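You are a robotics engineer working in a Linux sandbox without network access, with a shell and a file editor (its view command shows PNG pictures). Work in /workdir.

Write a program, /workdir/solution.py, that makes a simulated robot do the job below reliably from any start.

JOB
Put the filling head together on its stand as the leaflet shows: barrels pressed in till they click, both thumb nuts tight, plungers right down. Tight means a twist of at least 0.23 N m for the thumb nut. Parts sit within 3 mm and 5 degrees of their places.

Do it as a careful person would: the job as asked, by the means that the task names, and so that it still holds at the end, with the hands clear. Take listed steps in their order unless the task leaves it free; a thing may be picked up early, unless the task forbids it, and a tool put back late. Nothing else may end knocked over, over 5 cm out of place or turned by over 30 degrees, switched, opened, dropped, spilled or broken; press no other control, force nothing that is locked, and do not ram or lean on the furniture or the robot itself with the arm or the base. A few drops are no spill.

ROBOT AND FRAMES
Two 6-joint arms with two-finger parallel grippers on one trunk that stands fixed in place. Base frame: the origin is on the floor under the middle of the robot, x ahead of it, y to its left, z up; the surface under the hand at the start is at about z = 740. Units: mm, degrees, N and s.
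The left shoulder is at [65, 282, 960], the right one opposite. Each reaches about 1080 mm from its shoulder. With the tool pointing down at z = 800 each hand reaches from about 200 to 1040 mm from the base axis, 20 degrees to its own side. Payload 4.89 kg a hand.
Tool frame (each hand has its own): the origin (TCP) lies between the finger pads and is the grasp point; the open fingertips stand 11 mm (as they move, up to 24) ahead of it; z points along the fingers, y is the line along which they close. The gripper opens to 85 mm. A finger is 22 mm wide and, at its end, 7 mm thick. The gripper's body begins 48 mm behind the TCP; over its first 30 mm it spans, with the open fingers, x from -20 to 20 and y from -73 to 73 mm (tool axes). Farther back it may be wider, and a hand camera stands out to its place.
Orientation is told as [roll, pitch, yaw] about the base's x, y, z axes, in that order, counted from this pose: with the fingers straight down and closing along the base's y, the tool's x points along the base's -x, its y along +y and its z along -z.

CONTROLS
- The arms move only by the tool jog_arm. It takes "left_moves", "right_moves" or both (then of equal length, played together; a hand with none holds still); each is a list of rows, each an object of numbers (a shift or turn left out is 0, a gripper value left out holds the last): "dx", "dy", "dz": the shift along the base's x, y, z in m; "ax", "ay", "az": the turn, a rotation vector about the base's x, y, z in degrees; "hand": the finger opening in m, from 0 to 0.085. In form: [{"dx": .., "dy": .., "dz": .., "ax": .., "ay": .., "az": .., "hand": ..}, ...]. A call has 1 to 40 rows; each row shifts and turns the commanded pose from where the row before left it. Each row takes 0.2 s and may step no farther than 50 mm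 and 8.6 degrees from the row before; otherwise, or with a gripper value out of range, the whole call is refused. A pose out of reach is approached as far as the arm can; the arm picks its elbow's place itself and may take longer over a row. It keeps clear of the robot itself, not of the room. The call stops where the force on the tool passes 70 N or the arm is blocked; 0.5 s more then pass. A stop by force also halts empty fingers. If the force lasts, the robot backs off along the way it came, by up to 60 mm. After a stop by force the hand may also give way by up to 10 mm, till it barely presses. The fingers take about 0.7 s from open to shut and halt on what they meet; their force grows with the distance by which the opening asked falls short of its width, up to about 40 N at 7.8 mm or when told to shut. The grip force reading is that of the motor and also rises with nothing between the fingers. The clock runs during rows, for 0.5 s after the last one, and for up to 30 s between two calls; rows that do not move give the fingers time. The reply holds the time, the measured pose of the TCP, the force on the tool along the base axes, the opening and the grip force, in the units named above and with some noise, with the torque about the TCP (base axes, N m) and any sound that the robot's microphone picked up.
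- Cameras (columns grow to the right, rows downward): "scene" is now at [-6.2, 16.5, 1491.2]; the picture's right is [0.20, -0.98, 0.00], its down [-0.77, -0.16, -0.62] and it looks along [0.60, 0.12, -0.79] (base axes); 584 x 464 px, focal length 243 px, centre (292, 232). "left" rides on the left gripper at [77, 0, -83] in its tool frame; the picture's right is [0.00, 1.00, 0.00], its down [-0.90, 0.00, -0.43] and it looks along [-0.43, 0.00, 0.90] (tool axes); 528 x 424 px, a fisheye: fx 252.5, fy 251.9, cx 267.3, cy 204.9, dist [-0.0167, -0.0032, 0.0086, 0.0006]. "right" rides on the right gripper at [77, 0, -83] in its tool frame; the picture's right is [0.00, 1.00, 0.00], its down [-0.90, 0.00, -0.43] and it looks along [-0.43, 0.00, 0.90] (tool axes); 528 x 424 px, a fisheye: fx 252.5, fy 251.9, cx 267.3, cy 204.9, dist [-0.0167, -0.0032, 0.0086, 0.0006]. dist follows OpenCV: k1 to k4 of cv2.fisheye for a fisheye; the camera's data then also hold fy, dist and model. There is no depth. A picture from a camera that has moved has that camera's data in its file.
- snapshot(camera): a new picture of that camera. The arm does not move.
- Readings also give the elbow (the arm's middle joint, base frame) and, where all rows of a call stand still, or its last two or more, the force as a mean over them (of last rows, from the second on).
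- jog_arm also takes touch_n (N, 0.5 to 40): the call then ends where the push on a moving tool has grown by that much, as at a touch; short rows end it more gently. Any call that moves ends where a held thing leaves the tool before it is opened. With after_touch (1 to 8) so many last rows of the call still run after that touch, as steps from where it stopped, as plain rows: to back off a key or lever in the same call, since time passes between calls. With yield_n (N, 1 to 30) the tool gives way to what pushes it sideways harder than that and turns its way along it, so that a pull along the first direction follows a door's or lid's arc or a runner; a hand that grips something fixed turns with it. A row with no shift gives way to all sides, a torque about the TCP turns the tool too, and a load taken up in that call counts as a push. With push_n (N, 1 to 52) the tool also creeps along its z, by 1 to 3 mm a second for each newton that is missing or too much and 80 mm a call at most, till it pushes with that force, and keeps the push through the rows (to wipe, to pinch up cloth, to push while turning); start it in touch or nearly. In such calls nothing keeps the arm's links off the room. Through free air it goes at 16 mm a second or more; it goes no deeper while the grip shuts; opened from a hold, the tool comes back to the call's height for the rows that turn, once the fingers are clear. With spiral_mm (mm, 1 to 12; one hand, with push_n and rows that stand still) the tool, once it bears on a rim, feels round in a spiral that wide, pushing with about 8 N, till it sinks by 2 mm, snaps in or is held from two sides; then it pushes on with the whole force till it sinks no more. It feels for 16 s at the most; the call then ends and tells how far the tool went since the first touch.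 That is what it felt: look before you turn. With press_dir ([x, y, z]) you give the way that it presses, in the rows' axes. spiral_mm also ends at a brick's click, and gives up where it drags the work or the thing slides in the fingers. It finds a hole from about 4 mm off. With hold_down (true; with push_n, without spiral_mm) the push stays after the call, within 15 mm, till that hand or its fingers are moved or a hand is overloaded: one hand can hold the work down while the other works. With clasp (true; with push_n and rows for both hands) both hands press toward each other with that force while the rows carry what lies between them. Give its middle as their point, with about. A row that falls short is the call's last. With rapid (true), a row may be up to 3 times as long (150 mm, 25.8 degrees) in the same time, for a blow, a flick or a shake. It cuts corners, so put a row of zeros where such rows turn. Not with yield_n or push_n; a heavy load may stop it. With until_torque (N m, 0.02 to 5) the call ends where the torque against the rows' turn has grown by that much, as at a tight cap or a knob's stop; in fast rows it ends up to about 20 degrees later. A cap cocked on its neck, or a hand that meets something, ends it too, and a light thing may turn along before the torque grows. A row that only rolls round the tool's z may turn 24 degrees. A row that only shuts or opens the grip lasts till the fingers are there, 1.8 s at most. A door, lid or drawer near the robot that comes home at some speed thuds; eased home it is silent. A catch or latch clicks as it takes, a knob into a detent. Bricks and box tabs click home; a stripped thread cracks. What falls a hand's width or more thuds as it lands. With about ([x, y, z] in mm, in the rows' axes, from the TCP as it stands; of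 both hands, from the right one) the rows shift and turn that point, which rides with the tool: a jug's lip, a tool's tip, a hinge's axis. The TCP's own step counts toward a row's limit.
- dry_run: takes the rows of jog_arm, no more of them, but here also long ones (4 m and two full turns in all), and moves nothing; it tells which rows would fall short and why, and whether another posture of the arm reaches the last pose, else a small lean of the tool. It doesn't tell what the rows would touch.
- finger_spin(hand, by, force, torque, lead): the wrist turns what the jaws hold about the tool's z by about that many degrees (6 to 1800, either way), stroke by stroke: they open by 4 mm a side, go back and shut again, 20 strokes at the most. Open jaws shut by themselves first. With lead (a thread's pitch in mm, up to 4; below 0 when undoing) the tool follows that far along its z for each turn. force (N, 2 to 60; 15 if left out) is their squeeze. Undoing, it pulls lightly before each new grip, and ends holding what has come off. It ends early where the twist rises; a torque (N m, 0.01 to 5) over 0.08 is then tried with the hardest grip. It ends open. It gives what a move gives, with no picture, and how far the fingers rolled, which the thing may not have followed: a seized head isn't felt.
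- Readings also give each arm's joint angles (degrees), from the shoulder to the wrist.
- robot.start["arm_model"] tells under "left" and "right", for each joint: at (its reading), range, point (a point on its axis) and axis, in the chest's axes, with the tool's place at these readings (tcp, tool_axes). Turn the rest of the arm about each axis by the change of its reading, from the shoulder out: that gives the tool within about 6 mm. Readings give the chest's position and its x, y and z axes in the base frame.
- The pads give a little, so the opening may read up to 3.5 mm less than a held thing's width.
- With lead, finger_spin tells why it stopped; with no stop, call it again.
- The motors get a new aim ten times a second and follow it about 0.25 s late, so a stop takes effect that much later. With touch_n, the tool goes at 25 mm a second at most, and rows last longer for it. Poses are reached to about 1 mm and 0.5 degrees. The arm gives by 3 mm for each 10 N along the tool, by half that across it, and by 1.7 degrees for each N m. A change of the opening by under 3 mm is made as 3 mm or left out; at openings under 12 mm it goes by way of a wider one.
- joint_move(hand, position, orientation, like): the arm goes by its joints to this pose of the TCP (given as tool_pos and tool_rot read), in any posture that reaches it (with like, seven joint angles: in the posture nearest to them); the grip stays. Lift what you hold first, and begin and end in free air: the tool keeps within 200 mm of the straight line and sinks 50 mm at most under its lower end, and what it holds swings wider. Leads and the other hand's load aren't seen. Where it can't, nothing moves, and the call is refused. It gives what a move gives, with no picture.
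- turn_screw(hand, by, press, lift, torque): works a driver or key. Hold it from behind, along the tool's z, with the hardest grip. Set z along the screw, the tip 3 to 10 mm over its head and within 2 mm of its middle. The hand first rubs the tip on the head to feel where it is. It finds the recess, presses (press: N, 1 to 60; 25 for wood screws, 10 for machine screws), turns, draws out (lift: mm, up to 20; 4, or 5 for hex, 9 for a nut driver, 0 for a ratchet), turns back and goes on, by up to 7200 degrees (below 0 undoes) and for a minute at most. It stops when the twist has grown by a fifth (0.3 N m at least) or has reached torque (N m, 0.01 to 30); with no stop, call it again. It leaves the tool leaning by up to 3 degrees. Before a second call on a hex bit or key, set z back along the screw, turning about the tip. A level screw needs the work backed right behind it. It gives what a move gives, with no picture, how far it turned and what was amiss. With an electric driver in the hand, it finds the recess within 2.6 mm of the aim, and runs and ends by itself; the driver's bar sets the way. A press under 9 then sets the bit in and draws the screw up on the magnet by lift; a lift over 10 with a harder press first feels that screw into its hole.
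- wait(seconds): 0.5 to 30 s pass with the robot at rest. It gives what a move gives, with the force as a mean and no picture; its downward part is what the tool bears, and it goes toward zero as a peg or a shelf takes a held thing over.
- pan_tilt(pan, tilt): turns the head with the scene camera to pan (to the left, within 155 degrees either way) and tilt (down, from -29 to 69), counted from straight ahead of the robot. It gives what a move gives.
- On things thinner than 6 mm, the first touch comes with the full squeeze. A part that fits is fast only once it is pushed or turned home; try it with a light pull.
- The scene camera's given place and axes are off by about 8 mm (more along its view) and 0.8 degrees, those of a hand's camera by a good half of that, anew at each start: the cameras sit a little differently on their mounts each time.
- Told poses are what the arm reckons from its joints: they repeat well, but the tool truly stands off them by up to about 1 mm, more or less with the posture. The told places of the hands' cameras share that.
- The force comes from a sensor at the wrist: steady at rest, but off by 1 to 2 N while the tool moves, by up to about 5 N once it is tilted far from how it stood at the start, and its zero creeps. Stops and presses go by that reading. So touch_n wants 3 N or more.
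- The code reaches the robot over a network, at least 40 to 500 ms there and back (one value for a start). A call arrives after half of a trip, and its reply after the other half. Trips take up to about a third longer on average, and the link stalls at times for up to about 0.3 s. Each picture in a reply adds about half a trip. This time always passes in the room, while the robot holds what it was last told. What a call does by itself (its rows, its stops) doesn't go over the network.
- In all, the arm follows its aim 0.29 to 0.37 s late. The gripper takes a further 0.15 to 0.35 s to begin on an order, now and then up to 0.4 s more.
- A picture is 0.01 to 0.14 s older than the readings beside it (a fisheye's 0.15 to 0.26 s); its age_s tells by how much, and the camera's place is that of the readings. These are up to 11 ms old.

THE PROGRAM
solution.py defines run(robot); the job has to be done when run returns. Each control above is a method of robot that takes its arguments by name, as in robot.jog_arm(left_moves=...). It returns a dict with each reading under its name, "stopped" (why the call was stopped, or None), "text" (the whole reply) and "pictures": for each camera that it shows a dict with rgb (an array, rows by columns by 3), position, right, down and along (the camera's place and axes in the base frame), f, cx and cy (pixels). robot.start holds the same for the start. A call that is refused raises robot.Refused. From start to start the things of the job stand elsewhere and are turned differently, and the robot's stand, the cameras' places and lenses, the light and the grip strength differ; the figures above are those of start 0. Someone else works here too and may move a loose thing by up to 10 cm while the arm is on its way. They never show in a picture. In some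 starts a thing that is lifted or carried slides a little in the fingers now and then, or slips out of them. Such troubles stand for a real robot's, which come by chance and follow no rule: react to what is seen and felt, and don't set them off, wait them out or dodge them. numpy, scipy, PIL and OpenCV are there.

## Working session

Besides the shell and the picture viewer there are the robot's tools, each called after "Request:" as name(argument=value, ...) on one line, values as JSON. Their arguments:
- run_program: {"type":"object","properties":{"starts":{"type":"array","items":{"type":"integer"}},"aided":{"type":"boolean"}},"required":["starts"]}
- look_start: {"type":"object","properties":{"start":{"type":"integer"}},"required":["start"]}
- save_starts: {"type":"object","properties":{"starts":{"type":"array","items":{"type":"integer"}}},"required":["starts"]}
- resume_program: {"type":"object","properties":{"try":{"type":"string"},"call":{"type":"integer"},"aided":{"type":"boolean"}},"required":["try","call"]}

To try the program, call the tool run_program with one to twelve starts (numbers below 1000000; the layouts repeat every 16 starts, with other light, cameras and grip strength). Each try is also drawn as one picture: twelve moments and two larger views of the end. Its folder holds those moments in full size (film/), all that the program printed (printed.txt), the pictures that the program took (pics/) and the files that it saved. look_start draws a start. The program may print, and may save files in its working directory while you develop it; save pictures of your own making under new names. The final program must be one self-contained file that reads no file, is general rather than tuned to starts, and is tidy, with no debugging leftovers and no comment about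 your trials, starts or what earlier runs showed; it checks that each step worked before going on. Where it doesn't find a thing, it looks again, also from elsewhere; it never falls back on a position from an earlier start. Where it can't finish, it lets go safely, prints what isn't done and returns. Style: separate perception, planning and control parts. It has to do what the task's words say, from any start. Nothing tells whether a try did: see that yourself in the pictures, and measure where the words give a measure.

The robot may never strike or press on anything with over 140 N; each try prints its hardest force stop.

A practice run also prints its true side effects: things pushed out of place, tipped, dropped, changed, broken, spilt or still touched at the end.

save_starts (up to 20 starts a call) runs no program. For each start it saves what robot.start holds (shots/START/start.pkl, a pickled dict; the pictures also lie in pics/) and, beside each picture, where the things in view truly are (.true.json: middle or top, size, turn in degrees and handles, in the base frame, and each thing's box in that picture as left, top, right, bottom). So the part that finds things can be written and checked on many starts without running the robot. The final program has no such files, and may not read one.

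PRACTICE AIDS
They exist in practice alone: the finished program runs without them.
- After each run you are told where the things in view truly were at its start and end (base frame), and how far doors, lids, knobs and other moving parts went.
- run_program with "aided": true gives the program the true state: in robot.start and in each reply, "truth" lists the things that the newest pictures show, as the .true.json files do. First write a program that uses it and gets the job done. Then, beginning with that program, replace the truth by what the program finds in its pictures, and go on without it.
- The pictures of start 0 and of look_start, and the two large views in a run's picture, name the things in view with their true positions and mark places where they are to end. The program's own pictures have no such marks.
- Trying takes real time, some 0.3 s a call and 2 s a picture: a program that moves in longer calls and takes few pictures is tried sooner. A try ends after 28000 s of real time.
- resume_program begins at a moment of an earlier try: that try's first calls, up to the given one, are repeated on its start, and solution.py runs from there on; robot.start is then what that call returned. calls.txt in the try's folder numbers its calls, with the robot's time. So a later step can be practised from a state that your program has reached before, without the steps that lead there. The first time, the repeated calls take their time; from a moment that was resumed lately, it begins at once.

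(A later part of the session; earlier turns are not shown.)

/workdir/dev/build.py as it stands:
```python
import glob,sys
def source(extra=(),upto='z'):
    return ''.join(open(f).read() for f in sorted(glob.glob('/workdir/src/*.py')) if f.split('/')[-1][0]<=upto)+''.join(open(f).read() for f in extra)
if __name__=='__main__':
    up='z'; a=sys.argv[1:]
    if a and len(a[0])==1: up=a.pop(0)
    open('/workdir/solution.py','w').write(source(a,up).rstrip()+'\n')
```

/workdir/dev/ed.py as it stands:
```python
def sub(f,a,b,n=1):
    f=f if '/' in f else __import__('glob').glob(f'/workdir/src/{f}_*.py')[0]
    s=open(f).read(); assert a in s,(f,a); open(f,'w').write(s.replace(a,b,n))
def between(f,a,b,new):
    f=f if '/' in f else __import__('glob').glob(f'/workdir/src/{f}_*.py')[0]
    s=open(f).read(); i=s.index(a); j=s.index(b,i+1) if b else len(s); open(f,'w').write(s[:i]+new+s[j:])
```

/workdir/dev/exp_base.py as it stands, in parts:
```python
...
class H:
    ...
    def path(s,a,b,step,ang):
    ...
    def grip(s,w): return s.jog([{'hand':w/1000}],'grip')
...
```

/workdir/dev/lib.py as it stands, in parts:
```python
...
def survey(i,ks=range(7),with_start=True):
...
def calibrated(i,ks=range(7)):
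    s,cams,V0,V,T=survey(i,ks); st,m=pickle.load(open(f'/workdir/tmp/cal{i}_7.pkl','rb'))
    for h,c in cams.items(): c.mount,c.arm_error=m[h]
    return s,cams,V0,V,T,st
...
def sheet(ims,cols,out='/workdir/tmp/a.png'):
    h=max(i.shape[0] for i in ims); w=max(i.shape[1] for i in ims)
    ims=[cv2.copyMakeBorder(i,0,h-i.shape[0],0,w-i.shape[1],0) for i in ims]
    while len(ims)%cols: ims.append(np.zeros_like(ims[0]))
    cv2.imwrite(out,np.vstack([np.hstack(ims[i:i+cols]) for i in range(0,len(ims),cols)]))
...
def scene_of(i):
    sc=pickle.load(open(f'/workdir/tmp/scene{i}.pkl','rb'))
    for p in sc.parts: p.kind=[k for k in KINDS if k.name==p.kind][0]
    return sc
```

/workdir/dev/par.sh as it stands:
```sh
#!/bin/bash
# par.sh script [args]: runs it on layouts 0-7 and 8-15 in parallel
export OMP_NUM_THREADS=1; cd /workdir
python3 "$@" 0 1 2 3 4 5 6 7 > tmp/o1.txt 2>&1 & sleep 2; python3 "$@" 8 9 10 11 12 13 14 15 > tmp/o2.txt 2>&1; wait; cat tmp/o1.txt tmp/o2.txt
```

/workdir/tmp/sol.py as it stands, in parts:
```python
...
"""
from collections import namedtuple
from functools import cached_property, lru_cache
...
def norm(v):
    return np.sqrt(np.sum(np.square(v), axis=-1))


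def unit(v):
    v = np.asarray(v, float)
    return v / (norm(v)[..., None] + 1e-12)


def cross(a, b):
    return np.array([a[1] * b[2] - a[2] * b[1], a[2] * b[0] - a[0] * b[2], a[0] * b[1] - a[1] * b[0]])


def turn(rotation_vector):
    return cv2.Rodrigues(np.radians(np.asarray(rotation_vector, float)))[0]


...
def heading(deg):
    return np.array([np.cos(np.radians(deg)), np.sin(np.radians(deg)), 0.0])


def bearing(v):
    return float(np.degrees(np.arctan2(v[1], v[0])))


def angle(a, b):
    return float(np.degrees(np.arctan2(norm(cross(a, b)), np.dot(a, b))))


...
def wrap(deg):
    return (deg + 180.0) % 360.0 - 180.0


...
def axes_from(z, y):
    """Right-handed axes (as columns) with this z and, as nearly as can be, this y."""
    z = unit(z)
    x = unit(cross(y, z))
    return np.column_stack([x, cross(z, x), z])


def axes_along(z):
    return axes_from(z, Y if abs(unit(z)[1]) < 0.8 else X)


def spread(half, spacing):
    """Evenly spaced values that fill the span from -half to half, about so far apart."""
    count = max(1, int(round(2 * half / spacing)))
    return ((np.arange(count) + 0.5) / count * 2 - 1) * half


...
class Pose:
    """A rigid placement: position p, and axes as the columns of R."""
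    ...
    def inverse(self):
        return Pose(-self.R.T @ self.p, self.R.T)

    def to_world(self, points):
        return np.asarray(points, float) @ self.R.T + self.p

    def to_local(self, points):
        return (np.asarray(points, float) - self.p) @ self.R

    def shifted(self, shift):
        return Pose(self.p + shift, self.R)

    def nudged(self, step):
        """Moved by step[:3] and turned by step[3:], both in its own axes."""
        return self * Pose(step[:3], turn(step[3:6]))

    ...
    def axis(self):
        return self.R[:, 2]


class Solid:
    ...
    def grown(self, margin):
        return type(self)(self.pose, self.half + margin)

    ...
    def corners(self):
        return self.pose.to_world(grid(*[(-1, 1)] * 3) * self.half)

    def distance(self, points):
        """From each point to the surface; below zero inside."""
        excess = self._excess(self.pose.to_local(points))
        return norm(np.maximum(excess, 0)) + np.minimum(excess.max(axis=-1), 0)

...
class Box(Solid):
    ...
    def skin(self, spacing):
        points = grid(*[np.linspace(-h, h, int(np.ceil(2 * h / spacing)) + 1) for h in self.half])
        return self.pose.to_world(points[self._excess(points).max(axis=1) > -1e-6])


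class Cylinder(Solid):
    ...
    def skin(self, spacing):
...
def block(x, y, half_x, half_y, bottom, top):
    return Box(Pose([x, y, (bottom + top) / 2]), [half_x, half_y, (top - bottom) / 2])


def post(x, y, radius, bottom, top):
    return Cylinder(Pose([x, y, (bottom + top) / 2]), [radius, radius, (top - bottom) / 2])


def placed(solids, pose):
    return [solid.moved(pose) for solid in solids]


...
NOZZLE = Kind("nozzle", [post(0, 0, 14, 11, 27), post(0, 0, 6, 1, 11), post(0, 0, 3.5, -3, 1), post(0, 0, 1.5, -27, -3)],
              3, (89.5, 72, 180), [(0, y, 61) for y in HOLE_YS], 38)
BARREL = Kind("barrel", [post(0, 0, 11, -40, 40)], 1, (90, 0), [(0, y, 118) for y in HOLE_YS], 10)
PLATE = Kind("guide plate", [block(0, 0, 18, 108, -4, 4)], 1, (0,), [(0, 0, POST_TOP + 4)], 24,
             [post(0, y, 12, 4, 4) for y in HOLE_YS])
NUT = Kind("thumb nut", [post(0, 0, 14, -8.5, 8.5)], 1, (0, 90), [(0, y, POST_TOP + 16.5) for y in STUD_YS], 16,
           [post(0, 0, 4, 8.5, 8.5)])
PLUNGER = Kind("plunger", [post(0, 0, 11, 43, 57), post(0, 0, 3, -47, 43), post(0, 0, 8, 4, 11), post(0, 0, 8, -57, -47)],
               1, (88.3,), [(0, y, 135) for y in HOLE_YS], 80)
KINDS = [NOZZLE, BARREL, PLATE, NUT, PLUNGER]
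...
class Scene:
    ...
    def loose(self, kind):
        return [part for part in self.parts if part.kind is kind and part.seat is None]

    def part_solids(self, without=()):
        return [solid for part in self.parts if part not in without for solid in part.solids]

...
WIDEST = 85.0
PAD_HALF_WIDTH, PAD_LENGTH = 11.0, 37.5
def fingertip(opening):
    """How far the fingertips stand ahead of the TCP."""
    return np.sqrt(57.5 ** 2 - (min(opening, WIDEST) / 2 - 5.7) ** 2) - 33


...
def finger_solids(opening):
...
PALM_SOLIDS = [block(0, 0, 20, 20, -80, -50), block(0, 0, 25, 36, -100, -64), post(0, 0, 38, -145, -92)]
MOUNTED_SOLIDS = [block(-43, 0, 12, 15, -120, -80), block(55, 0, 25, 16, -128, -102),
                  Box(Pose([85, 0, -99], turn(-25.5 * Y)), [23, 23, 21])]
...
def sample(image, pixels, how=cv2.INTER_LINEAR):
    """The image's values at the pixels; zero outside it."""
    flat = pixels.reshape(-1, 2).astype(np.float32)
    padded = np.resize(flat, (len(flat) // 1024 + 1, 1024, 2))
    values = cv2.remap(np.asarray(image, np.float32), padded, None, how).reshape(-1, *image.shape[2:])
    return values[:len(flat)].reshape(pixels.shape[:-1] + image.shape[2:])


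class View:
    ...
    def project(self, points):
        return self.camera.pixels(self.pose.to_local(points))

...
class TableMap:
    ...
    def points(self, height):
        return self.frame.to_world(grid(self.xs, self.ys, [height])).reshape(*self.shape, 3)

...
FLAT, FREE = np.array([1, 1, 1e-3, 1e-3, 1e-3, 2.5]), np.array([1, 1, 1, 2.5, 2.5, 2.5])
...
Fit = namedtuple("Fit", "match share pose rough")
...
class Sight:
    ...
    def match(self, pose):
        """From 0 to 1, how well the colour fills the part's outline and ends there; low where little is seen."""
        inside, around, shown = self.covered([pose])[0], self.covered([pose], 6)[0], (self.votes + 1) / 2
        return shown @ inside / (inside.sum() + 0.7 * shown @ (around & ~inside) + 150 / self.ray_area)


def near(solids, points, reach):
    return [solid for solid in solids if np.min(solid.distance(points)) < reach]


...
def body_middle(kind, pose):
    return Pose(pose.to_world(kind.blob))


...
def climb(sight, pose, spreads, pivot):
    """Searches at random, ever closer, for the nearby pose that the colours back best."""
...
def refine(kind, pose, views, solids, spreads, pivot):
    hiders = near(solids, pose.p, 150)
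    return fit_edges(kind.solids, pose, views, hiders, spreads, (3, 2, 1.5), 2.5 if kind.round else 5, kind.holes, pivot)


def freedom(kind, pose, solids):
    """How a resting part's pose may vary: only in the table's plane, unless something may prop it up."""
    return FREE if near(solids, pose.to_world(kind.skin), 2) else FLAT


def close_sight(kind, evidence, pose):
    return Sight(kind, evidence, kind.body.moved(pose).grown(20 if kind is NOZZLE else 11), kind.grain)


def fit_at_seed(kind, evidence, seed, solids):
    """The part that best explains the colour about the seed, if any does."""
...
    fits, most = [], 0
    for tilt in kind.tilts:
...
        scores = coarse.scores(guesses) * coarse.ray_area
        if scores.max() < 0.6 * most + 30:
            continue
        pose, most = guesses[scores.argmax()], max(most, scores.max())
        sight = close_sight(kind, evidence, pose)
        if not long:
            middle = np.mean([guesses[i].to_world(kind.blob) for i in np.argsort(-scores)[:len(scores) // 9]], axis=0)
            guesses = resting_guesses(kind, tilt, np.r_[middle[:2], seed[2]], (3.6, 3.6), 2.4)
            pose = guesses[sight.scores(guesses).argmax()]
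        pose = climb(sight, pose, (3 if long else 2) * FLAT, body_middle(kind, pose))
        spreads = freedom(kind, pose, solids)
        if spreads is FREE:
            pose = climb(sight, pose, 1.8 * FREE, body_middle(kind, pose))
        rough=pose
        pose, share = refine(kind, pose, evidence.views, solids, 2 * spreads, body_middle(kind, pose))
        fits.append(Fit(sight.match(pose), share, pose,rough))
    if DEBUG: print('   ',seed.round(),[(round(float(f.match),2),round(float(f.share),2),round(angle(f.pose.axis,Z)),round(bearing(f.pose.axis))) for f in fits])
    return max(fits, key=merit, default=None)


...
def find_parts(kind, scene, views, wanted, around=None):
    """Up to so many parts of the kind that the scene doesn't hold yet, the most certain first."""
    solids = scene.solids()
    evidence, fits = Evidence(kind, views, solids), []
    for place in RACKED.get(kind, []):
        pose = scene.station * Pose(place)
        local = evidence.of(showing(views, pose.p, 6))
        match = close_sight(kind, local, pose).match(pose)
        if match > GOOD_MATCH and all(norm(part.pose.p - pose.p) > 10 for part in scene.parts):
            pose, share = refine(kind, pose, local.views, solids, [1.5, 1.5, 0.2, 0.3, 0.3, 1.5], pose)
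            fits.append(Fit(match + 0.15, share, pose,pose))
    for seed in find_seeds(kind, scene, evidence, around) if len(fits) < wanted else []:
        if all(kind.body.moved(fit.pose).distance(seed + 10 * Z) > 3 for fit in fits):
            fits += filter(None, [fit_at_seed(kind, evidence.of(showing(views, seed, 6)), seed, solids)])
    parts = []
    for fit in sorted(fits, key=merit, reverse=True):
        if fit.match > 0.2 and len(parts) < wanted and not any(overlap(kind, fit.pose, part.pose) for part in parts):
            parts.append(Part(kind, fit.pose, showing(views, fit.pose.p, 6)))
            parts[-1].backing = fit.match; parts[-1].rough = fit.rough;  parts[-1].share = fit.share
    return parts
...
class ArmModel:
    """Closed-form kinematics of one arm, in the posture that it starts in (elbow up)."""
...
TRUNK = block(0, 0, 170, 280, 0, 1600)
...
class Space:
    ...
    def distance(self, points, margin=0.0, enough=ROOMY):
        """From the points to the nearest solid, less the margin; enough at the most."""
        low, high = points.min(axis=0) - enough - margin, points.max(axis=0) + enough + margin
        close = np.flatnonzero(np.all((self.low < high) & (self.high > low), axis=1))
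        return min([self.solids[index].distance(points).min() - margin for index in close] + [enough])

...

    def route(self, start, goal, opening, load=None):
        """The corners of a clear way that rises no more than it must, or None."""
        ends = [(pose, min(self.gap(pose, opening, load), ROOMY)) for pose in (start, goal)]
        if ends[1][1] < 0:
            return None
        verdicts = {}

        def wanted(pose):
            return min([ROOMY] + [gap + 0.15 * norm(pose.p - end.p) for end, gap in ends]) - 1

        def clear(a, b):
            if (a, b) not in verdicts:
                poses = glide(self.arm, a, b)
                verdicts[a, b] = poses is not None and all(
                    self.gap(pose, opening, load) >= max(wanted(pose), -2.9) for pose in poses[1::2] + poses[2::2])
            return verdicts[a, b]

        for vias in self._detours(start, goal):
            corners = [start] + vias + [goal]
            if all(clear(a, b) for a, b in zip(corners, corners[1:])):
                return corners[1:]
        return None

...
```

View /workdir/tmp/a.png

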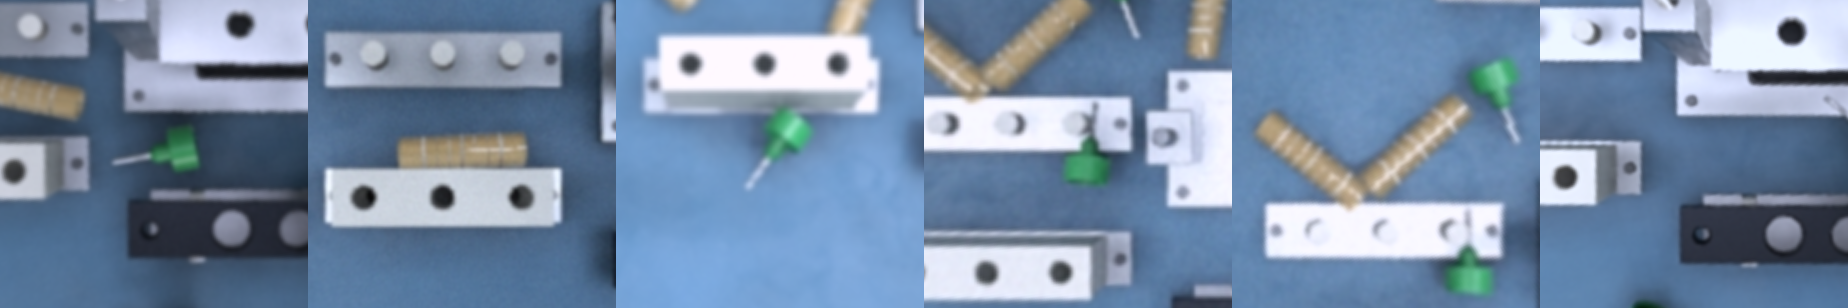

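```bash
cd /workdir && export OMP_NUM_THREADS=1 && PYTHONPATH=dev python3 - <<'E'
from ed import *
sub('a','from collections import namedtuple','import heapq\nfrom collections import namedtuple')
between('l','TRUNK =','    def route(','''TRUNK = block(0, 0, 150, 250, 0, 1600)
ROOMY = 14.0


class Cloud:
    """Points on a body, in small clumps, each clump with the margin that it is given."""

    def __init__(self, *groups):
        clumps = [(clump, margin) for points, margin in groups for clump in self._split(points)]
        self.points = np.array([np.resize(clump, (20, 3)) for clump, _ in clumps])
        self.margins = np.array([margin for _, margin in clumps])
        self.middles = self.points.mean(axis=1)
        self.radii = norm(self.points - self.middles[:, None]).max(axis=1)

    def _split(self, points):
        if len(points) <= 20:
            return [points]
        ordered = points[np.argsort(points[:, np.ptp(points, axis=0).argmax()], kind="stable")]
        return [clump for half in np.array_split(ordered, 2) for clump in self._split(half)]


def outer_skin(solids, spacing):
    skins = [solid.skin(spacing) for solid in solids]
    return np.vstack([skin[np.all([other.distance(skin) > -0.5 for other in solids], axis=0)] for skin in skins])


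@lru_cache(maxsize=None)
def hand_cloud(opening):
    solids = finger_solids(opening)
    tips = [solid for index, solid in enumerate(solids) if index % 5 < 2]
    links = [solid for solid in solids if solid not in tips]
    return Cloud((outer_skin(tips, 4), 0), (outer_skin(links, 8), 2), (outer_skin(PALM_SOLIDS + MOUNTED_SOLIDS, 14), 7))


@lru_cache(maxsize=None)
def part_cloud(kind):
    return Cloud((kind.skin, 0))


def arm_solids(arm, tool):
    """A generous hull of an arm and its hand."""
    posture = arm.posture(tool, slack=0)
    hull = placed([post(0, 0, 72, -150, 25), block(70, 0, 42, 28, -135, -68)], tool)
    return hull + [Cylinder(Pose((a + b) / 2, axes_along(b - a)), [radius, radius, norm(b - a) / 2 + radius / 2])
                   for a, b, radius in (posture[1] if posture else [])]


class Space:
    """Where one arm may go: within its reach, above the floor and clear of the solids."""

    def __init__(self, arm, solids, floor):
        self.arm, self.solids, self.floor = arm, solids, floor
        self.places, self.axes, self.halves, self.round, corners = map(np.array, zip(
            *[(solid.pose.p, solid.pose.R, solid.half, isinstance(solid, Cylinder), solid.corners) for solid in solids]))
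        self.low, self.high = corners.min(axis=1), corners.max(axis=1)

    def _distances(self, which, points):
        local = np.abs((points - self.places[which, None]) @ self.axes[which])
        x, y, z = np.moveaxis(local, 2, 0)
        round_ = self.round[which, None]
        x, y, z = (np.where(round_, np.hypot(x, y), x), y * ~round_, z) - self.halves[which].T[..., None]
        outside = np.sqrt(np.maximum(x, 0) ** 2 + np.maximum(y, 0) ** 2 + np.maximum(z, 0) ** 2)
        return outside + np.minimum(np.maximum(np.maximum(x, y), z), 0)

    def _ball_gaps(self, middles, radii, enough):
        """The solids that come near any of the balls, and each one's gap to each ball."""
        reach = radii[:, None] + enough
        boxed = (self.low < (middles + reach).max(axis=0)) & (self.high > (middles - reach).min(axis=0))
        which = np.flatnonzero(boxed.all(axis=1))
        return which, self._distances(which, middles) - radii

    def body_gap(self, cloud, pose, enough=ROOMY):
        """From a body to the nearest solid, less its margins; enough at the most."""
        which, gaps = self._ball_gaps(pose.to_world(cloud.middles), cloud.radii + cloud.margins, enough)
        solids, clumps = np.nonzero(gaps < enough)
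        gaps = self._distances(which[solids], pose.to_world(cloud.points[clumps])) - cloud.margins[clumps, None]
        return gaps.min(initial=enough)

    def gap(self, tool, opening, load=None, enough=ROOMY):
        """How far the arm, the hand and its load (kind, pose in the tool) keep from the solids; below zero if not."""
        for cloud, pose in [(hand_cloud(round(opening)), tool)] + ([(part_cloud(load[0]), tool * load[1])] if load else []):
            if ((cloud.points @ pose.R[2]).min(axis=1) - cloud.margins).min() + pose.p[2] < self.floor:
                return -np.inf
            enough = self.body_gap(cloud, pose, enough)
            if enough < -3:
                return enough
        posture = self.arm.posture(tool)
        if posture is None:
            return -np.inf
        ends, radii = np.array([limb[:2] for limb in posture[1][1:]]), np.array([limb[2] + 8 for limb in posture[1][1:]])
        limbs, shares = np.repeat(np.arange(4), [9, 3, 3, 3]), np.r_[np.linspace(0.3, 1, 9), [0, 0.5, 1] * 3][:, None]
        middles = ends[limbs, 0] * (1 - shares) + ends[limbs, 1] * shares
        if (middles[:, 2] - radii[limbs]).min() < self.floor:
            return -np.inf
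        return self._ball_gaps(middles, radii[limbs], enough)[1].min(initial=enough)

    def gap_along(self, tool, shift, opening, enough):
        """The least gap on a short straight move."""
        for share in np.linspace(1, 0, int(norm(shift) / 10) + 1, endpoint=False):
            enough = self.gap(tool.shifted(share * shift), opening, None, enough)
            if enough < 0:
                break
        return enough

''')
E
cat > src/m_grips.py <<'E'
# ======================================================================================================
# Planning: grips, picks and placements
# ======================================================================================================

Grip = namedtuple("Grip", "tool width fits cost")
Pick = namedtuple("Pick", "part grip tool opening approach lift")
Placement = namedtuple("Placement", "tool short retreat")

TIGHTEST = 0.4
RELEASE = 4.5


def slanted(width, slant, bite, low, flipped):
    """The tool in the frame of a part whose axis it grips across, pointing toward the part's x.

    slant: the angle between the fingers and the part's downward axis.
    bite: how far the pads' leading corner reaches past that axis; low: the height of their lower corner.
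    """
    sine, cosine = np.sin(np.radians(slant)), np.cos(np.radians(slant))
    along = np.array([sine, 0, -cosine])
    tip = np.array([bite - PAD_HALF_WIDTH * abs(cosine), 0, low + PAD_HALF_WIDTH * sine])
    return Pose(tip - fingertip(width) * along, axes_from(along, -Y if flipped else Y))


def contact_length(solid, held):
    """Over what length of its axis the pads touch this solid of a part that has that pose in the tool."""
    x, _, z = held.to_world(solid.pose.p + np.outer(spread(solid.half[2], 0.5), Z)).T
    tip = fingertip(2 * solid.half[0])
    return 0.5 * np.sum((np.abs(x) < PAD_HALF_WIDTH) & (z < tip) & (z > tip - PAD_LENGTH))


@lru_cache(maxsize=None)
def grips(kind):
    """All grips for a kind of part; fits tells whether it can be fitted to the head when held so."""
    from_above = {NOZZLE: [12.5], BARREL: [14], PLATE: [-12, -2.7], NUT: [-4.5], PLUNGER: [38]}[kind]
    from_aside = {NOZZLE: [12.5, 16, 7], BARREL: [4, -8, 16, -20, 26, -34], PLATE: [], NUT: [-7.5], PLUNGER: [38, 43]}[kind]
    found = []
    for flipped in (False, True):
        for low in from_above:
            tool = slanted(kind.width, 0, PAD_HALF_WIDTH, low, flipped)
            found.append(Grip(tool if kind.round else Pose(R=turn(90 * Z)) * tool, kind.width, True, low / 100))
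        for slant, shallow, low in product((35, 45, 55, 65, 78, 90, 110, 130), (0, 3), from_aside):
            tool = slanted(kind.width, slant, kind.width / 2 - 1.3 - shallow, low, flipped)
            contact = contact_length(kind.body, tool.inverse())
            cost = abs(slant - 50) / 15 + 0.4 * shallow + 0.25 * max(0, 14 - contact) + abs(low - from_aside[0]) / 30
            if contact >= 7:
                found.append(Grip(tool, kind.width, slant <= 65 and kind is not NUT, cost))
        if kind is NOZZLE:
            found += [Grip(slanted(12, slant, bite, low, flipped), 12, False, 3 + (9 - bite) / 2)
                      for slant, low in ((90, -12.5), (105, -12), (120, -11)) for bite in (9, 6, 4)]
        if kind is BARREL:
            found += [Grip(Pose([9.5 - fingertip(80), aside, 0], axes_from(X, -Z if flipped else Z)), 80, False, 4)
                      for aside in (0, -4, 4)]
    palm = PALM_SOLIDS + MOUNTED_SOLIDS
    return [grip for grip in found if not near(palm, grip.tool.to_local(kind.skin), 6)]


def aspects(kind, pose):
    """The frames that the part could as well be given, by its symmetry, with x about as far down as it goes."""
    ends = [pose, pose.nudged([0, 0, 0, 180, 0, 0])] if kind.reversible else [pose]
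    if not kind.round:
        return [(end, 0.0) for end in ends]
    if abs(pose.axis[2]) > 0.8:
        return [(Pose(end.p, axes_from(end.axis, heading(yaw))), 0.0) for end in ends for yaw in range(0, 360, 15)]
    level = [Pose(end.p, axes_from(end.axis, cross(Z, end.axis))) for end in ends]
    return [(end.nudged([0, 0, 0, 0, 0, spin]), abs(spin) / 8) for end in level for spin in (0, -10, 10, -22, 22)]


def cheapest(searches):
    """The cost and the result of the best of many searches, or None.

    Each search yields its cost so far with None as it works, and at last its whole cost with its result.
    """
    queue = [(0.0, index, None, search) for index, search in enumerate(searches)]
    while queue:
        cost, index, result, search = heapq.heappop(queue)
        if result is not None:
            return cost, result
        step = next(search, None)
        if step is not None:
            heapq.heappush(queue, (step[0], index, step[1], search))
    return None


def crowding(gap):
    """The cost of a tight place; none from 6 mm on."""
    return 12 / (min(gap, 6) + 1) - 12 / 7


def way_out(space, tool, opening, enough):
    """The gap and the shift of the best short move of the empty hand away from a part."""
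    best = -np.inf, None
    for way in (-tool.axis, Z, Z - tool.axis):
        if best[0] < enough - 0.2:
            best = max(best, (space.gap_along(tool, 45 * unit(way), opening, enough), 45 * unit(way)), key=lambda b: b[0])
    return best


def plan_lift(space, part, tool, width):
    """The shifts that take a gripped part out of where it lies, or None."""
    cloud = part_cloud(part.kind)
    if abs(part.pose.axis[2]) > 0.9:
        return [45 * Z]
    least = space.body_gap(cloud, part.pose, 0.5) - 0.8
    for aside in [0 * Z] + [reach * heading(yaw) + 2 * Z for reach in (8, 16, 28) for yaw in range(0, 360, 45)]:
        stops = [share * aside for share in (0.5, 1)] + [aside + rise * Z for rise in range(4, 41, 6)]
        if (all(space.body_gap(cloud, part.pose.shifted(stop), 1) > least for stop in stops)
                and all(space.gap(tool.shifted(stop), width, None, 1) > 0 for stop in stops)):
            return [aside, 40 * Z] if norm(aside) else [40 * Z]
    return None


def search_pick(space, part, grip, tool, cost):
    """A search (see cheapest) for how to come to this grip and leave with the part."""
    cost += grip.cost + max(0, angle(tool.axis, -Z) - 35) / 12
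    yield cost, None
    shut = space.gap(tool, grip.width, None, 6)
    if shut < TIGHTEST:
        return
    yield cost + crowding(shut), None
    best = TIGHTEST, None, None
    for opening in sorted({min(grip.width + extra, WIDEST) for extra in (16, 10, 6)}, reverse=True):
        gap = space.gap(tool, opening, None, min(shut, (opening - grip.width) / 2))
        if gap > best[0]:
            gap, approach = way_out(space, tool, opening, gap)
            best = max(best, (gap, opening, approach), key=lambda option: option[0])
    if best[1]:
        yield cost + crowding(best[0]), None
        lift = plan_lift(space, part, tool, grip.width)
        if lift:
            yield cost + crowding(best[0]) + len(lift) - 1, Pick(part, grip, tool, *best[1:], lift)


def pick_searches(space, part, grip, cost=0.0):
    tools = [(frame * grip.tool, spin) for frame, spin in aspects(part.kind, part.pose)]
    return [search_pick(space, part, grip, tool, cost + spin) for tool, spin in tools if tool.axis[2] < -0.42]


def search_placement(space, tool, width, short, rise, cost):
    """A search (see cheapest) for how to come down from so high and let go, so far short of this pose."""
    yield cost, None
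    end, opening = tool.shifted(short * Z), min(width + RELEASE, WIDEST)
    gap = space.gap(end, opening, None, 6)
    if gap >= TIGHTEST:
        yield cost + crowding(gap), None
        gap, retreat = way_out(space, end, opening, space.gap_along(end, rise * Z, width, gap))
        if gap >= TIGHTEST:
            yield cost + crowding(gap), Placement(end, short, retreat)


def twist(arm, tool):
    """The cost of a tool that doesn't face the way that comes easiest to the arm."""
    facing = tool.axis if angle(tool.axis, -Z) > 15 else -tool.R[:, 0]
    return abs(wrap(bearing(facing) - bearing(tool.p - arm.base) / 2)) / 90


def best_placement(space, kind, held, seat):
    """The cost and the best way to put a part, held so, into the seat; None if there is none."""
    tools = [seat.nudged([0, 0, 0, 0, 0, yaw]) * held.inverse() for yaw in range(0, 360, 15 if kind.round else 180)]
    return cheapest(search_placement(space, tool, kind.width, short, kind.entry + 12, twist(space.arm, tool) + short / 5)
                    for tool in tools for short in ((2, 5, 8, 12) if kind is NOZZLE else (0,)))


def best_fitting(spaces, parts, seat, costs):
    """The best (hand, pick) from which one of the parts can go straight to the seat, or None.

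    spaces holds, for each hand and part, the space with that part left out; costs, a cost for each of these.
    """
    placements = {}

    def search(hand, part, grip, picking):
        for cost, pick in picking:
            if pick is None:
                yield cost, None
                continue
            yield cost, None
            if (hand, grip) not in placements:
                placements[hand, grip] = best_placement(spaces[hand, part], part.kind, grip.tool.inverse(), seat)
            if placements[hand, grip]:
                yield cost + placements[hand, grip][0], (hand, pick)

    return cheapest(search(hand, part, grip, picking) for hand, part in spaces for grip in grips(part.kind) if grip.fits
                    for picking in pick_searches(spaces[hand, part], part, grip, costs[hand, part]))


E
cat > dev/t_plan.py <<'E'
from lib import *
for i in map(int,sys.argv[1:]):
    s=survey(i,[])[0]; sc=scene_of(i); arms={h:ArmModel(s['arm_model'][h],[0,0,960]) for h in('left','right')}
    t=time.time(); line=f'{i}:'
    def space(h,without): return Space(arms[h],[TRUNK]+sc.fixtures+[x.grown(8) for x in sc.surroundings]+sc.clutter+sc.part_solids(without),sc.table+0.8)
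    for k in KINDS:
        for idx in range(len(k.seats)):
            seat=sc.seat(k,idx); sps={(h,p):space(h,[p]) for h in arms for p in sc.loose(k)}
            best=best_fitting(sps,None,seat,{a:0 for a in sps})
            if best:
                c,(h,pk)=best; part=pk.part; c2,pl=best_placement(sps[h,part],k,pk.grip.tool.inverse(),seat)
                sp=Space(arms[h],space(h,[part]).solids,sc.table+10)
                r=sp.route(pk.tool.shifted(sum(pk.lift)),pl.tool.shifted((k.entry+20)*Z),k.width,(k,pk.grip.tool.inverse()))
                if k in(NOZZLE,BARREL) or not r or c>2.5: line+=f' {k.name[0]}{h[0].upper()}{angle(pk.grip.tool.axis,-Z):.0f}:{c-c2:.1f}+{c2:.1f}'+(f's{pl.short}' if pl.short>2 else '')+(f'r{len(r)}' if r else ' NOROUTE')
            if not best or best[0]>6:
                b=cheapest(x for (h,p),sp in sps.items() for g in grips(k) for x in pick_searches(sp,p,g))
                if b: part=b[1].part; line+=f' [{k.name[0]}STAGE{b[0]:.1f}w{b[1].grip.width:.0f}]'
                else: part=sc.loose(k)[0]; line+=f' {k.name[0]}NONE{sc.station.to_local(part.pose.p).round()}'
            part.pose,part.seat=seat,idx
    print(line,'t',round(time.time()-t),flush=True)
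E
timeout 560 dev/par.sh dev/t_plan.py
```

```text
0: nL55:0.3+1.0s5r1 nL55:0.3+2.0s5r3 [nSTAGE3.0w12] bL55:0.3+0.0r3 bL65:1.4+0.6r3 bL65:4.7+0.0r4 t 16
1: nL55:0.3+1.0s5r1 nR65:2.2+2.1s5r3 [nSTAGE7.1w12] bL55:0.6+0.0r3 bR55:0.7+0.3r3 [bSTAGE6.2w22] t 17
2: nL55:0.3+1.0s5r1 nL55:0.3+2.0s5r2 [nSTAGE4.3w12] bL55:0.7+0.0r3 bL55:0.8+0.6r3 [bSTAGE5.7w80] t 16
3: nL55:0.3+1.0s5r1 nL55:5.2+1.2r3 [nSTAGE5.2w28] nNONE[-90. -34.   9.] bL55:0.6+0.0r3 bR65:4.5+0.0 NOROUTE [bSTAGE6.5w22] [tSTAGE1.4w28] t 16
4: nR65:1.2+1.0s5r1 [nSTAGE2.0w28] [nSTAGE4.5w12] bR0:0.1+0.0r4 bL55:0.3+0.6r3 bL65:1.0+0.7 NOROUTE [tSTAGE1.4w28] t 12
5: nR55:0.3+1.0s5r1 [nSTAGE3.0w12] nL65:7.0+2.9s8r3 [nSTAGE7.0w28] bL55:0.3+0.0r3 bL55:2.4+0.4r3 [bSTAGE5.7w80] t 12
6: nL55:0.3+1.0s5r1 nL55:1.8+1.2r3 [nSTAGE3.0w12] bL55:0.7+0.0r3 bL55:0.7+0.6r3 bL55:0.3+0.2r3 t 15
7: nR65:1.2+1.0s5r1 nL55:0.3+2.0s5r2 [nSTAGE2.7w28] bR0:0.1+0.0r3 bL55:0.3+0.6r3 bL55:0.3+0.3r3 t 13
8: nR55:0.3+1.0s5r1 nL55:0.3+2.0s5r3 nR55:0.6+2.0s5r1 bL55:0.3+0.1r2 bL55:0.7+0.6r3 bNONE[-53. 203.   9.] t 16
9: nR55:0.3+1.0s5r1 nL55:0.6+2.0s5r2 [nSTAGE3.0w12] bL55:0.3+0.1r3 bL55:1.0+0.6r3 bR65:6.0+0.6r3 [bSTAGE5.6w22] t 13
10: nL55:0.3+1.0s5r1 nL55:0.6+2.9s12r3 nR55:8.0+1.5s5r3 [nSTAGE8.0w28] bL55:0.3+0.0r2 bL55:0.3+0.6r3 bL55:0.3+0.2r3 t 12
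11: nR55:0.3+1.0s5r1 nL55:0.3+2.0s5r3 nR45:5.5+0.9r3 [nSTAGE5.3w28] bL55:0.3+0.0r3 bL55:0.3+0.6r3 bR45:4.9+0.4r4 [tSTAGE1.4w28] t 12
12: nL55:0.3+1.0s5r3 [nSTAGE2.7w28] nNONE[-116.  187.   14.] bL55:0.3+0.0r3 bL65:1.0+0.6r3 [bSTAGE9.4w22] t 14
13: nR55:0.3+1.0s5r1 [nSTAGE2.8w28] [nSTAGE4.3w12] bR55:0.3+0.0r2 bL55:0.3+0.6r3 bL65:1.4+0.2r3 t 10
14: nR55:0.3+1.0s5r1 nL55:0.3+2.0s5r3 [nSTAGE3.0w12] bL55:0.3+0.0r3 bL65:1.4+0.6r3 bL55:5.7+0.7r3 [bSTAGE5.7w22] t 12
15: nL55:0.3+1.0s5r1 [nSTAGE2.0w28] [nSTAGE3.0w12] bL55:0.3+0.0r3 bL65:1.3+0.6r3 bL65:1.8+0.6r4 t 12
```

```bash
cd /workdir && export OMP_NUM_THREADS=1 && cat > tmp/x.py <<'E'
import sys; sys.path.insert(0,'dev')
from lib import *
ims=[]
for i,p in((3,(-90,-34,12)),(12,(-116,187,14)),(10,(-20,150,14)),(5,(-20,150,14)),(11,(-80,-60,14)),(4,(-80,-60,14))):
    s,cams,V0,V,T,st=calibrated(i); sc=scene_of(i)
    q=min(sc.parts[4:] if i in(3,12,10,5) else sc.loose(NUT),key=lambda q:norm(q.pose.p-st.to_world(p))); c=q.pose.p; print(i,q.kind.name,st.to_local(c).round(1),q.pose.axis)
    v=min(V,key=lambda v:angle(v.pose.p-c,Z)+99*(sample(v.hand_depth,v.project(c))<norm(c-v.pose.p)))
    P=c+np.arange(100,-100,-.65)[:,None,None]*X+np.arange(100,-100,-.65)[None,:,None]*Y
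    ims.append(np.clip(sample(v.rgb,v.project(P),cv2.INTER_CUBIC)[:,:,::-1],0,255).astype(np.uint8))
sheet(ims,6)
E
python3 tmp/x.py
```

```text
3 nozzle [-90.2 -34.    8.8] [ 0.24 -0.93  0.28]
12 nozzle [-116.1  186.9   13.7] [-0.26  0.97  0.01]
10 barrel [ 77.5 148.   10.7] [0.41 0.91 0.  ]
5 barrel [-23.6 192.   10.7] [0.12 0.99 0.  ]
11 thumb nut [ -49.6 -189.     8.5] [ 0. -0.  1.]
4 thumb nut [-63.1 -95.6   8.5] [ 0. -0.  1.]
```

View /workdir/tmp/a.png

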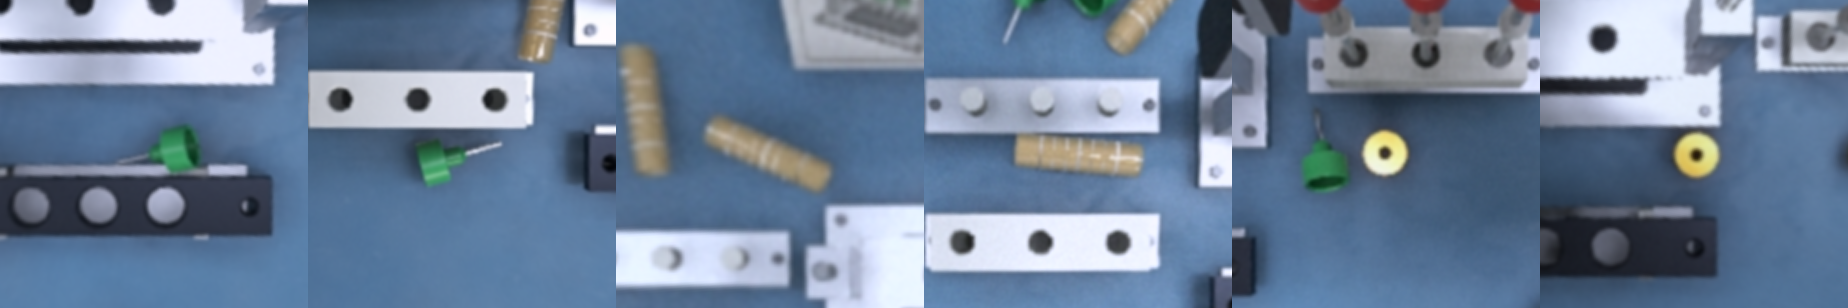

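```bash
cd /workdir && export OMP_NUM_THREADS=1 && PYTHONPATH=dev python3 - <<'E'
from ed import *
sub('m','''        if kind is BARREL:
            found += [Grip(Pose([9.5 - fingertip(80), aside, 0], axes_from(X, -Z if flipped else Z)), 80, False, 4)
                      for aside in (0, -4, 4)]
''','''        for bite, aside in product({NOZZLE: [-7.3], BARREL: [9.3]}.get(kind, []), (0, -4, 4)):
            length = 2 * kind.body.half[2]
            tool = Pose(kind.body.pose.p + [bite - fingertip(length), aside, 0], axes_from(X, -Z if flipped else Z))
            found.append(Grip(tool, length, False, 4 + abs(aside) / 8))
''')
between('e','def freedom','def close_sight','''def intrusion(kind, pose, solids, table):
    """How deep the part would lie in the table or in another solid; below zero, how far it keeps from them."""
    skin = pose.to_world(kind.skin)
    return max([table - skin[:, 2].min()] + [-solid.distance(skin).min() for solid in solids])


''')
sub('e','''        spreads = freedom(kind, pose, solids)
        if spreads is FREE:
            pose = climb(sight, pose, 1.8 * FREE, body_middle(kind, pose))
        rough=pose
        pose, share = refine(kind, pose, evidence.views, solids, 2 * spreads, body_middle(kind, pose))
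        fits.append(Fit(sight.match(pose), share, pose,rough))
''','''        starts = [(pose, FLAT)]
        if near(solids, pose.to_world(kind.skin), 2.5):
            starts.append((climb(sight, pose, 1.8 * FREE, body_middle(kind, pose)), FREE))
        for pose, spreads in starts:
            pose, share = refine(kind, pose, evidence.views, solids, 2 * spreads, body_middle(kind, pose))
            doubt = 0.02 * (spreads is FREE) + 0.05 * max(0, intrusion(kind, pose, solids, table) - 0.7)
            fits.append(Fit(sight.match(pose), share - doubt, pose, pose))
''')
sub('e','def fit_at_seed(kind, evidence, seed, solids):','def fit_at_seed(kind, evidence, seed, solids, table):')
sub('e','seed, solids)])','seed, solids, scene.table)])')
E
dev/par.sh dev/t_parts.py "range(7)" | sed 's/|gui.*|noz//;s/ r[0-9.]* / /g'; dev/par.sh tmp/y.py 2>/dev/null >/dev/null; cat > tmp/x.py <<'E'
import sys; sys.path.insert(0,'dev')
from lib import *
i=0
s=survey(i,[])[0]; sc=scene_of(i); arm=ArmModel(s['arm_model']['left'],[0,0,960])
sp=Space(arm,sc.fixtures+[x.grown(8) for x in sc.surroundings]+placed(NOZZLE.solids,sc.seat(NOZZLE,0)),sc.table+0.8)
for sl,low,fl in ((45,12.5,0),(45,12.5,1),(55,12.5,0),(55,12.5,1),(65,12.5,0),(65,12.5,1)):
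    g=slanted(28,sl,12.7,low,fl)
    for short in (2,8):
        print(sl,low,fl,short,[round(float(max(-9,sp.gap((sc.seat(NOZZLE,2).nudged([0,0,short,0,0,y])*g),32.5,None,9))),1) for y in range(-75,76,15)])
E
python3 tmp/x.py
```

```text
0:  0.83,0.68 e0.6 a1 |bar 0.69,0.55 e0.7 a2 |thu 0.75,0.61 e0.5 a0 t 16
1:  0.84,0.63/0.53,0.14 e0.5 a1 |bar 0.70,0.50 e3.7 a1 |thu 0.74,0.67 e0.8 a0 t 21
2:  0.86,0.58 e0.6 a1 |bar 0.70,0.57 e0.9 a1 |thu 0.66,0.66 e1.3 a0 t 15
3:  0.81,0.53 e0.4 a0 |bar 0.67,0.50 e1.0 a1 |thu 0.72,0.56 e1.7 a0 t 19
4:  0.80,0.57 e0.9 a0 |bar 0.71,0.44 e0.6 a0 |thu 0.71,0.64 e0.6 a0 t 14
5:  0.80,0.58 e0.7 a1 |bar 0.66,0.57 e1.6 a0 |thu 0.71,0.64 e1.0 a0 t 15
6:  0.84,0.58/0.58,0.23 e0.8 a1 |bar 0.74,0.57 e0.6 a0 |thu 0.72,0.70 e0.6 a0 t 20
7:  0.85,0.63 e0.6 a0 |bar 0.71,0.54 e0.8 a1 |thu 0.64,0.66 e0.8 a0 t 15
8:  0.85,0.46/0.48,0.18 e1.0 a1 |bar 0.74,0.57 e1.6 a0 |thu 0.76,0.60 e1.0 a0 t 16
9:  0.82,0.55/0.56,0.24 e1.0 a1 |bar 0.69,0.54 e1.7 a4 |thu 0.70,0.55 e1.2 a0 t 21
10:  0.86,0.61 e1.1 a1 |bar 0.68,0.57 e0.5 a0 |thu 0.73,0.69 e0.5 a0 t 17
11:  0.84,0.60 e1.0 a1 |bar 0.72,0.60 e1.1 a1 |thu 0.68,0.68 e0.8 a0 t 15
12:  0.82,0.53 e1.0 a1 |bar 0.74,0.53 e1.6 a0 |thu 0.71,0.58 e0.6 a0 t 15
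13:  0.83,0.58 e1.2 a1 |bar 0.65,0.54 e1.1 a2 |thu 0.73,0.62 e0.9 a0 t 17
14:  0.84,0.59 e0.9 a1 |bar 0.74,0.61 e0.8 a0 |thu 0.76,0.64 e0.8 a0 t 19
15:  0.82,0.62 e0.9 a0 |bar 0.71,0.61 e0.7 a0 |thu 0.70,0.61 e0.8 a0 t 16
45 12.5 0 2 [-9.0, -9.0, -9.0, -9.0, -9.0, -1.3, -2.6, -0.2, 1.2, 3.7, -8.6]
45 12.5 0 8 [-9.0, -9.0, -9.0, -9.0, -9.0, 0.1, 0.1, 2.8, 5.4, 9.0, -8.6]
45 12.5 1 2 [-9.0, -9.0, -9.0, -9.0, -9.0, -1.3, -2.6, -0.2, 1.2, 3.7, -0.8]
45 12.5 1 8 [-9.0, -9.0, -9.0, -9.0, -9.0, 0.1, 0.1, 2.8, 5.4, 9.0, -0.2]
55 12.5 0 2 [-9.0, -9.0, -9.0, -9.0, -3.8, -1.5, -2.2, -1.0, 0.6, 1.3, -9.0]
55 12.5 0 8 [-9.0, -9.0, -9.0, -9.0, -3.8, -0.4, -0.4, 2.7, 4.7, 7.3, -8.6]
55 12.5 1 2 [-9.0, -9.0, -9.0, -9.0, -3.8, -1.5, -2.2, -1.0, 0.6, 1.3, -5.6]
55 12.5 1 8 [-9.0, -9.0, -9.0, -9.0, -3.8, -0.4, -0.4, 2.7, 4.7, 7.3, -5.3]
65 12.5 0 2 [-9.0, -9.0, -9.0, -9.0, 0.1, -1.5, -2.6, -2.0, -4.9, -5.4, -9.0]
65 12.5 0 8 [-9.0, -9.0, -9.0, -9.0, 0.3, -1.1, 0.6, 1.7, 0.6, 0.6, -9.0]
65 12.5 1 2 [-9.0, -9.0, -9.0, -9.0, -9.0, -1.5, -2.6, -2.0, -4.9, -5.4, -9.0]
65 12.5 1 8 [-9.0, -9.0, -9.0, -9.0, -9.0, -1.1, 0.6, 1.7, 0.6, 0.6, -9.0]
```

```bash
cd /workdir && df -h /workdir | tail -1; grep -h "finger_spin" runs/00[5-7]_start0/calls.txt | cut -c1-200 | head -5; grep -h -i "spin" runs/007_start0/printed.txt | cut -c1-420 | head -4; cat src/e_parts.py | sed -n '1,12p;95,190p'
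```

```text
/dev/vda        252G  2.1G   80G   3% /
78 199.2 s finger_spin
80 230.5 s finger_spin
82 262.1 s finger_spin
84 295.0 s finger_spin
78 199.2 s finger_spin
spin t 310.2 [624.4, 158.7, 915.7] [1.1, -0.2, 27.6] F [0.0, -0.1, -0.3] T [0.01, 0.01, 0.0] w 42.4 0.1 | the twist at the wrist rose to the torque asked for ['fingers rolled: 26.0', 'strokes: 2', 'stopped: the twist at the wrist rose to the torque asked for']
snap t_spin4
# ======================================================================================================
# Perception: the parts
# ======================================================================================================

GOOD_MATCH = 0.55
FLAT, FREE = np.array([1, 1, 1e-3, 1e-3, 1e-3, 2.5]), np.array([1, 1, 1, 2.5, 2.5, 2.5])
DEBUG=False
Fit = namedtuple("Fit", "match share pose rough")


def merit(fit):
    return fit.match + fit.share


def intrusion(kind, pose, solids, table):
    """How deep the part would lie in the table or in another solid; below zero, how far it keeps from them."""
    skin = pose.to_world(kind.skin)
    return max([table - skin[:, 2].min()] + [-solid.distance(skin).min() for solid in solids])


def close_sight(kind, evidence, pose):
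    return Sight(kind, evidence, kind.body.moved(pose).grown(20 if kind is NOZZLE else 11), kind.grain)


def fit_at_seed(kind, evidence, seed, solids, table):
    """The part that best explains the colour about the seed, if any does."""
    coarse = Sight(kind, evidence, post(*seed[:2], 2 * kind.size, seed[2], seed[2] + 30), 2 * kind.grain)
    fits, most = [], 0
    for tilt in kind.tilts:
        long = kind.size > 20 and not (kind.round and tilt == 0)
        guesses = resting_guesses(kind, tilt, seed, (kind.size if long else 9, 9), 3 * kind.grain)
        scores = coarse.scores(guesses) * coarse.ray_area
        if scores.max() < 0.6 * most + 30:
            continue
        pose, most = guesses[scores.argmax()], max(most, scores.max())
        sight = close_sight(kind, evidence, pose)
        if not long:
            middle = np.mean([guesses[i].to_world(kind.blob) for i in np.argsort(-scores)[:len(scores) // 9]], axis=0)
            guesses = resting_guesses(kind, tilt, np.r_[middle[:2], seed[2]], (3.6, 3.6), 2.4)
            pose = guesses[sight.scores(guesses).argmax()]
        pose = climb(sight, pose, (3 if long else 2) * FLAT, body_middle(kind, pose))
        starts = [(pose, FLAT)]
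        if near(solids, pose.to_world(kind.skin), 2.5):
            starts.append((climb(sight, pose, 1.8 * FREE, body_middle(kind, pose)), FREE))
        for pose, spreads in starts:
            pose, share = refine(kind, pose, evidence.views, solids, 2 * spreads, body_middle(kind, pose))
            doubt = 0.02 * (spreads is FREE) + 0.05 * max(0, intrusion(kind, pose, solids, table) - 0.7)
            fits.append(Fit(sight.match(pose), share - doubt, pose, pose))
    if DEBUG: print('   ',seed.round(),[(round(float(f.match),2),round(float(f.share),2),round(angle(f.pose.axis,Z)),round(bearing(f.pose.axis))) for f in fits])
    return max(fits, key=merit, default=None)


def find_seeds(kind, scene, evidence, around):
    """Points on the table, best first, at which the views agree on the kind's colour."""
    low, high = np.maximum(scene.bounds[0], [-420, -560]), np.minimum(scene.bounds[1], [400, 600])
    if around is not None:
        middle = scene.station.to_local(around)[:2]
        low, high = np.maximum(low, middle - 170), np.minimum(high, middle + 170)
    table = TableMap(scene.station, low, high, 3.0)
    total, count = evidence.votes(table.points(12 if kind.round else 6))
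    backing = cv2.GaussianBlur(total / (count + 0.25), (0, 0), 1.5)
    seeds = []
    while backing.max() > 0.2 and len(seeds) < 20:
        index = np.unravel_index(backing.argmax(), backing.shape)
        seeds.append(table.place(index))
        cv2.circle(backing, (int(index[1]), int(index[0])), 7 if kind.round else 20, -1, -1)
    return seeds


def overlap(kind, pose, other):
    return np.mean(kind.body.moved(other).distance(pose.to_world(kind.body.grown(-3).skin(4))) < 0) > 0.1


def find_parts(kind, scene, views, wanted, around=None):
    """Up to so many parts of the kind that the scene doesn't hold yet, the most certain first."""
    solids = scene.solids()
    evidence, fits = Evidence(kind, views, solids), []
    for place in RACKED.get(kind, []):
        pose = scene.station * Pose(place)
        local = evidence.of(showing(views, pose.p, 6))
        match = close_sight(kind, local, pose).match(pose)
        if match > GOOD_MATCH and all(norm(part.pose.p - pose.p) > 10 for part in scene.parts):
            pose, share = refine(kind, pose, local.views, solids, [1.5, 1.5, 0.2, 0.3, 0.3, 1.5], pose)
            fits.append(Fit(match + 0.15, share, pose,pose))
    for seed in find_seeds(kind, scene, evidence, around) if len(fits) < wanted else []:
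        if all(kind.body.moved(fit.pose).distance(seed + 10 * Z) > 3 for fit in fits):
            fits += filter(None, [fit_at_seed(kind, evidence.of(showing(views, seed, 6)), seed, solids, scene.table)])
    parts = []
    for fit in sorted(fits, key=merit, reverse=True):
        if fit.match > 0.2 and len(parts) < wanted and not any(overlap(kind, fit.pose, part.pose) for part in parts):
            parts.append(Part(kind, fit.pose, showing(views, fit.pose.p, 6)))
            parts[-1].backing = fit.match; parts[-1].rough = fit.rough;  parts[-1].share = fit.share
    return parts
```

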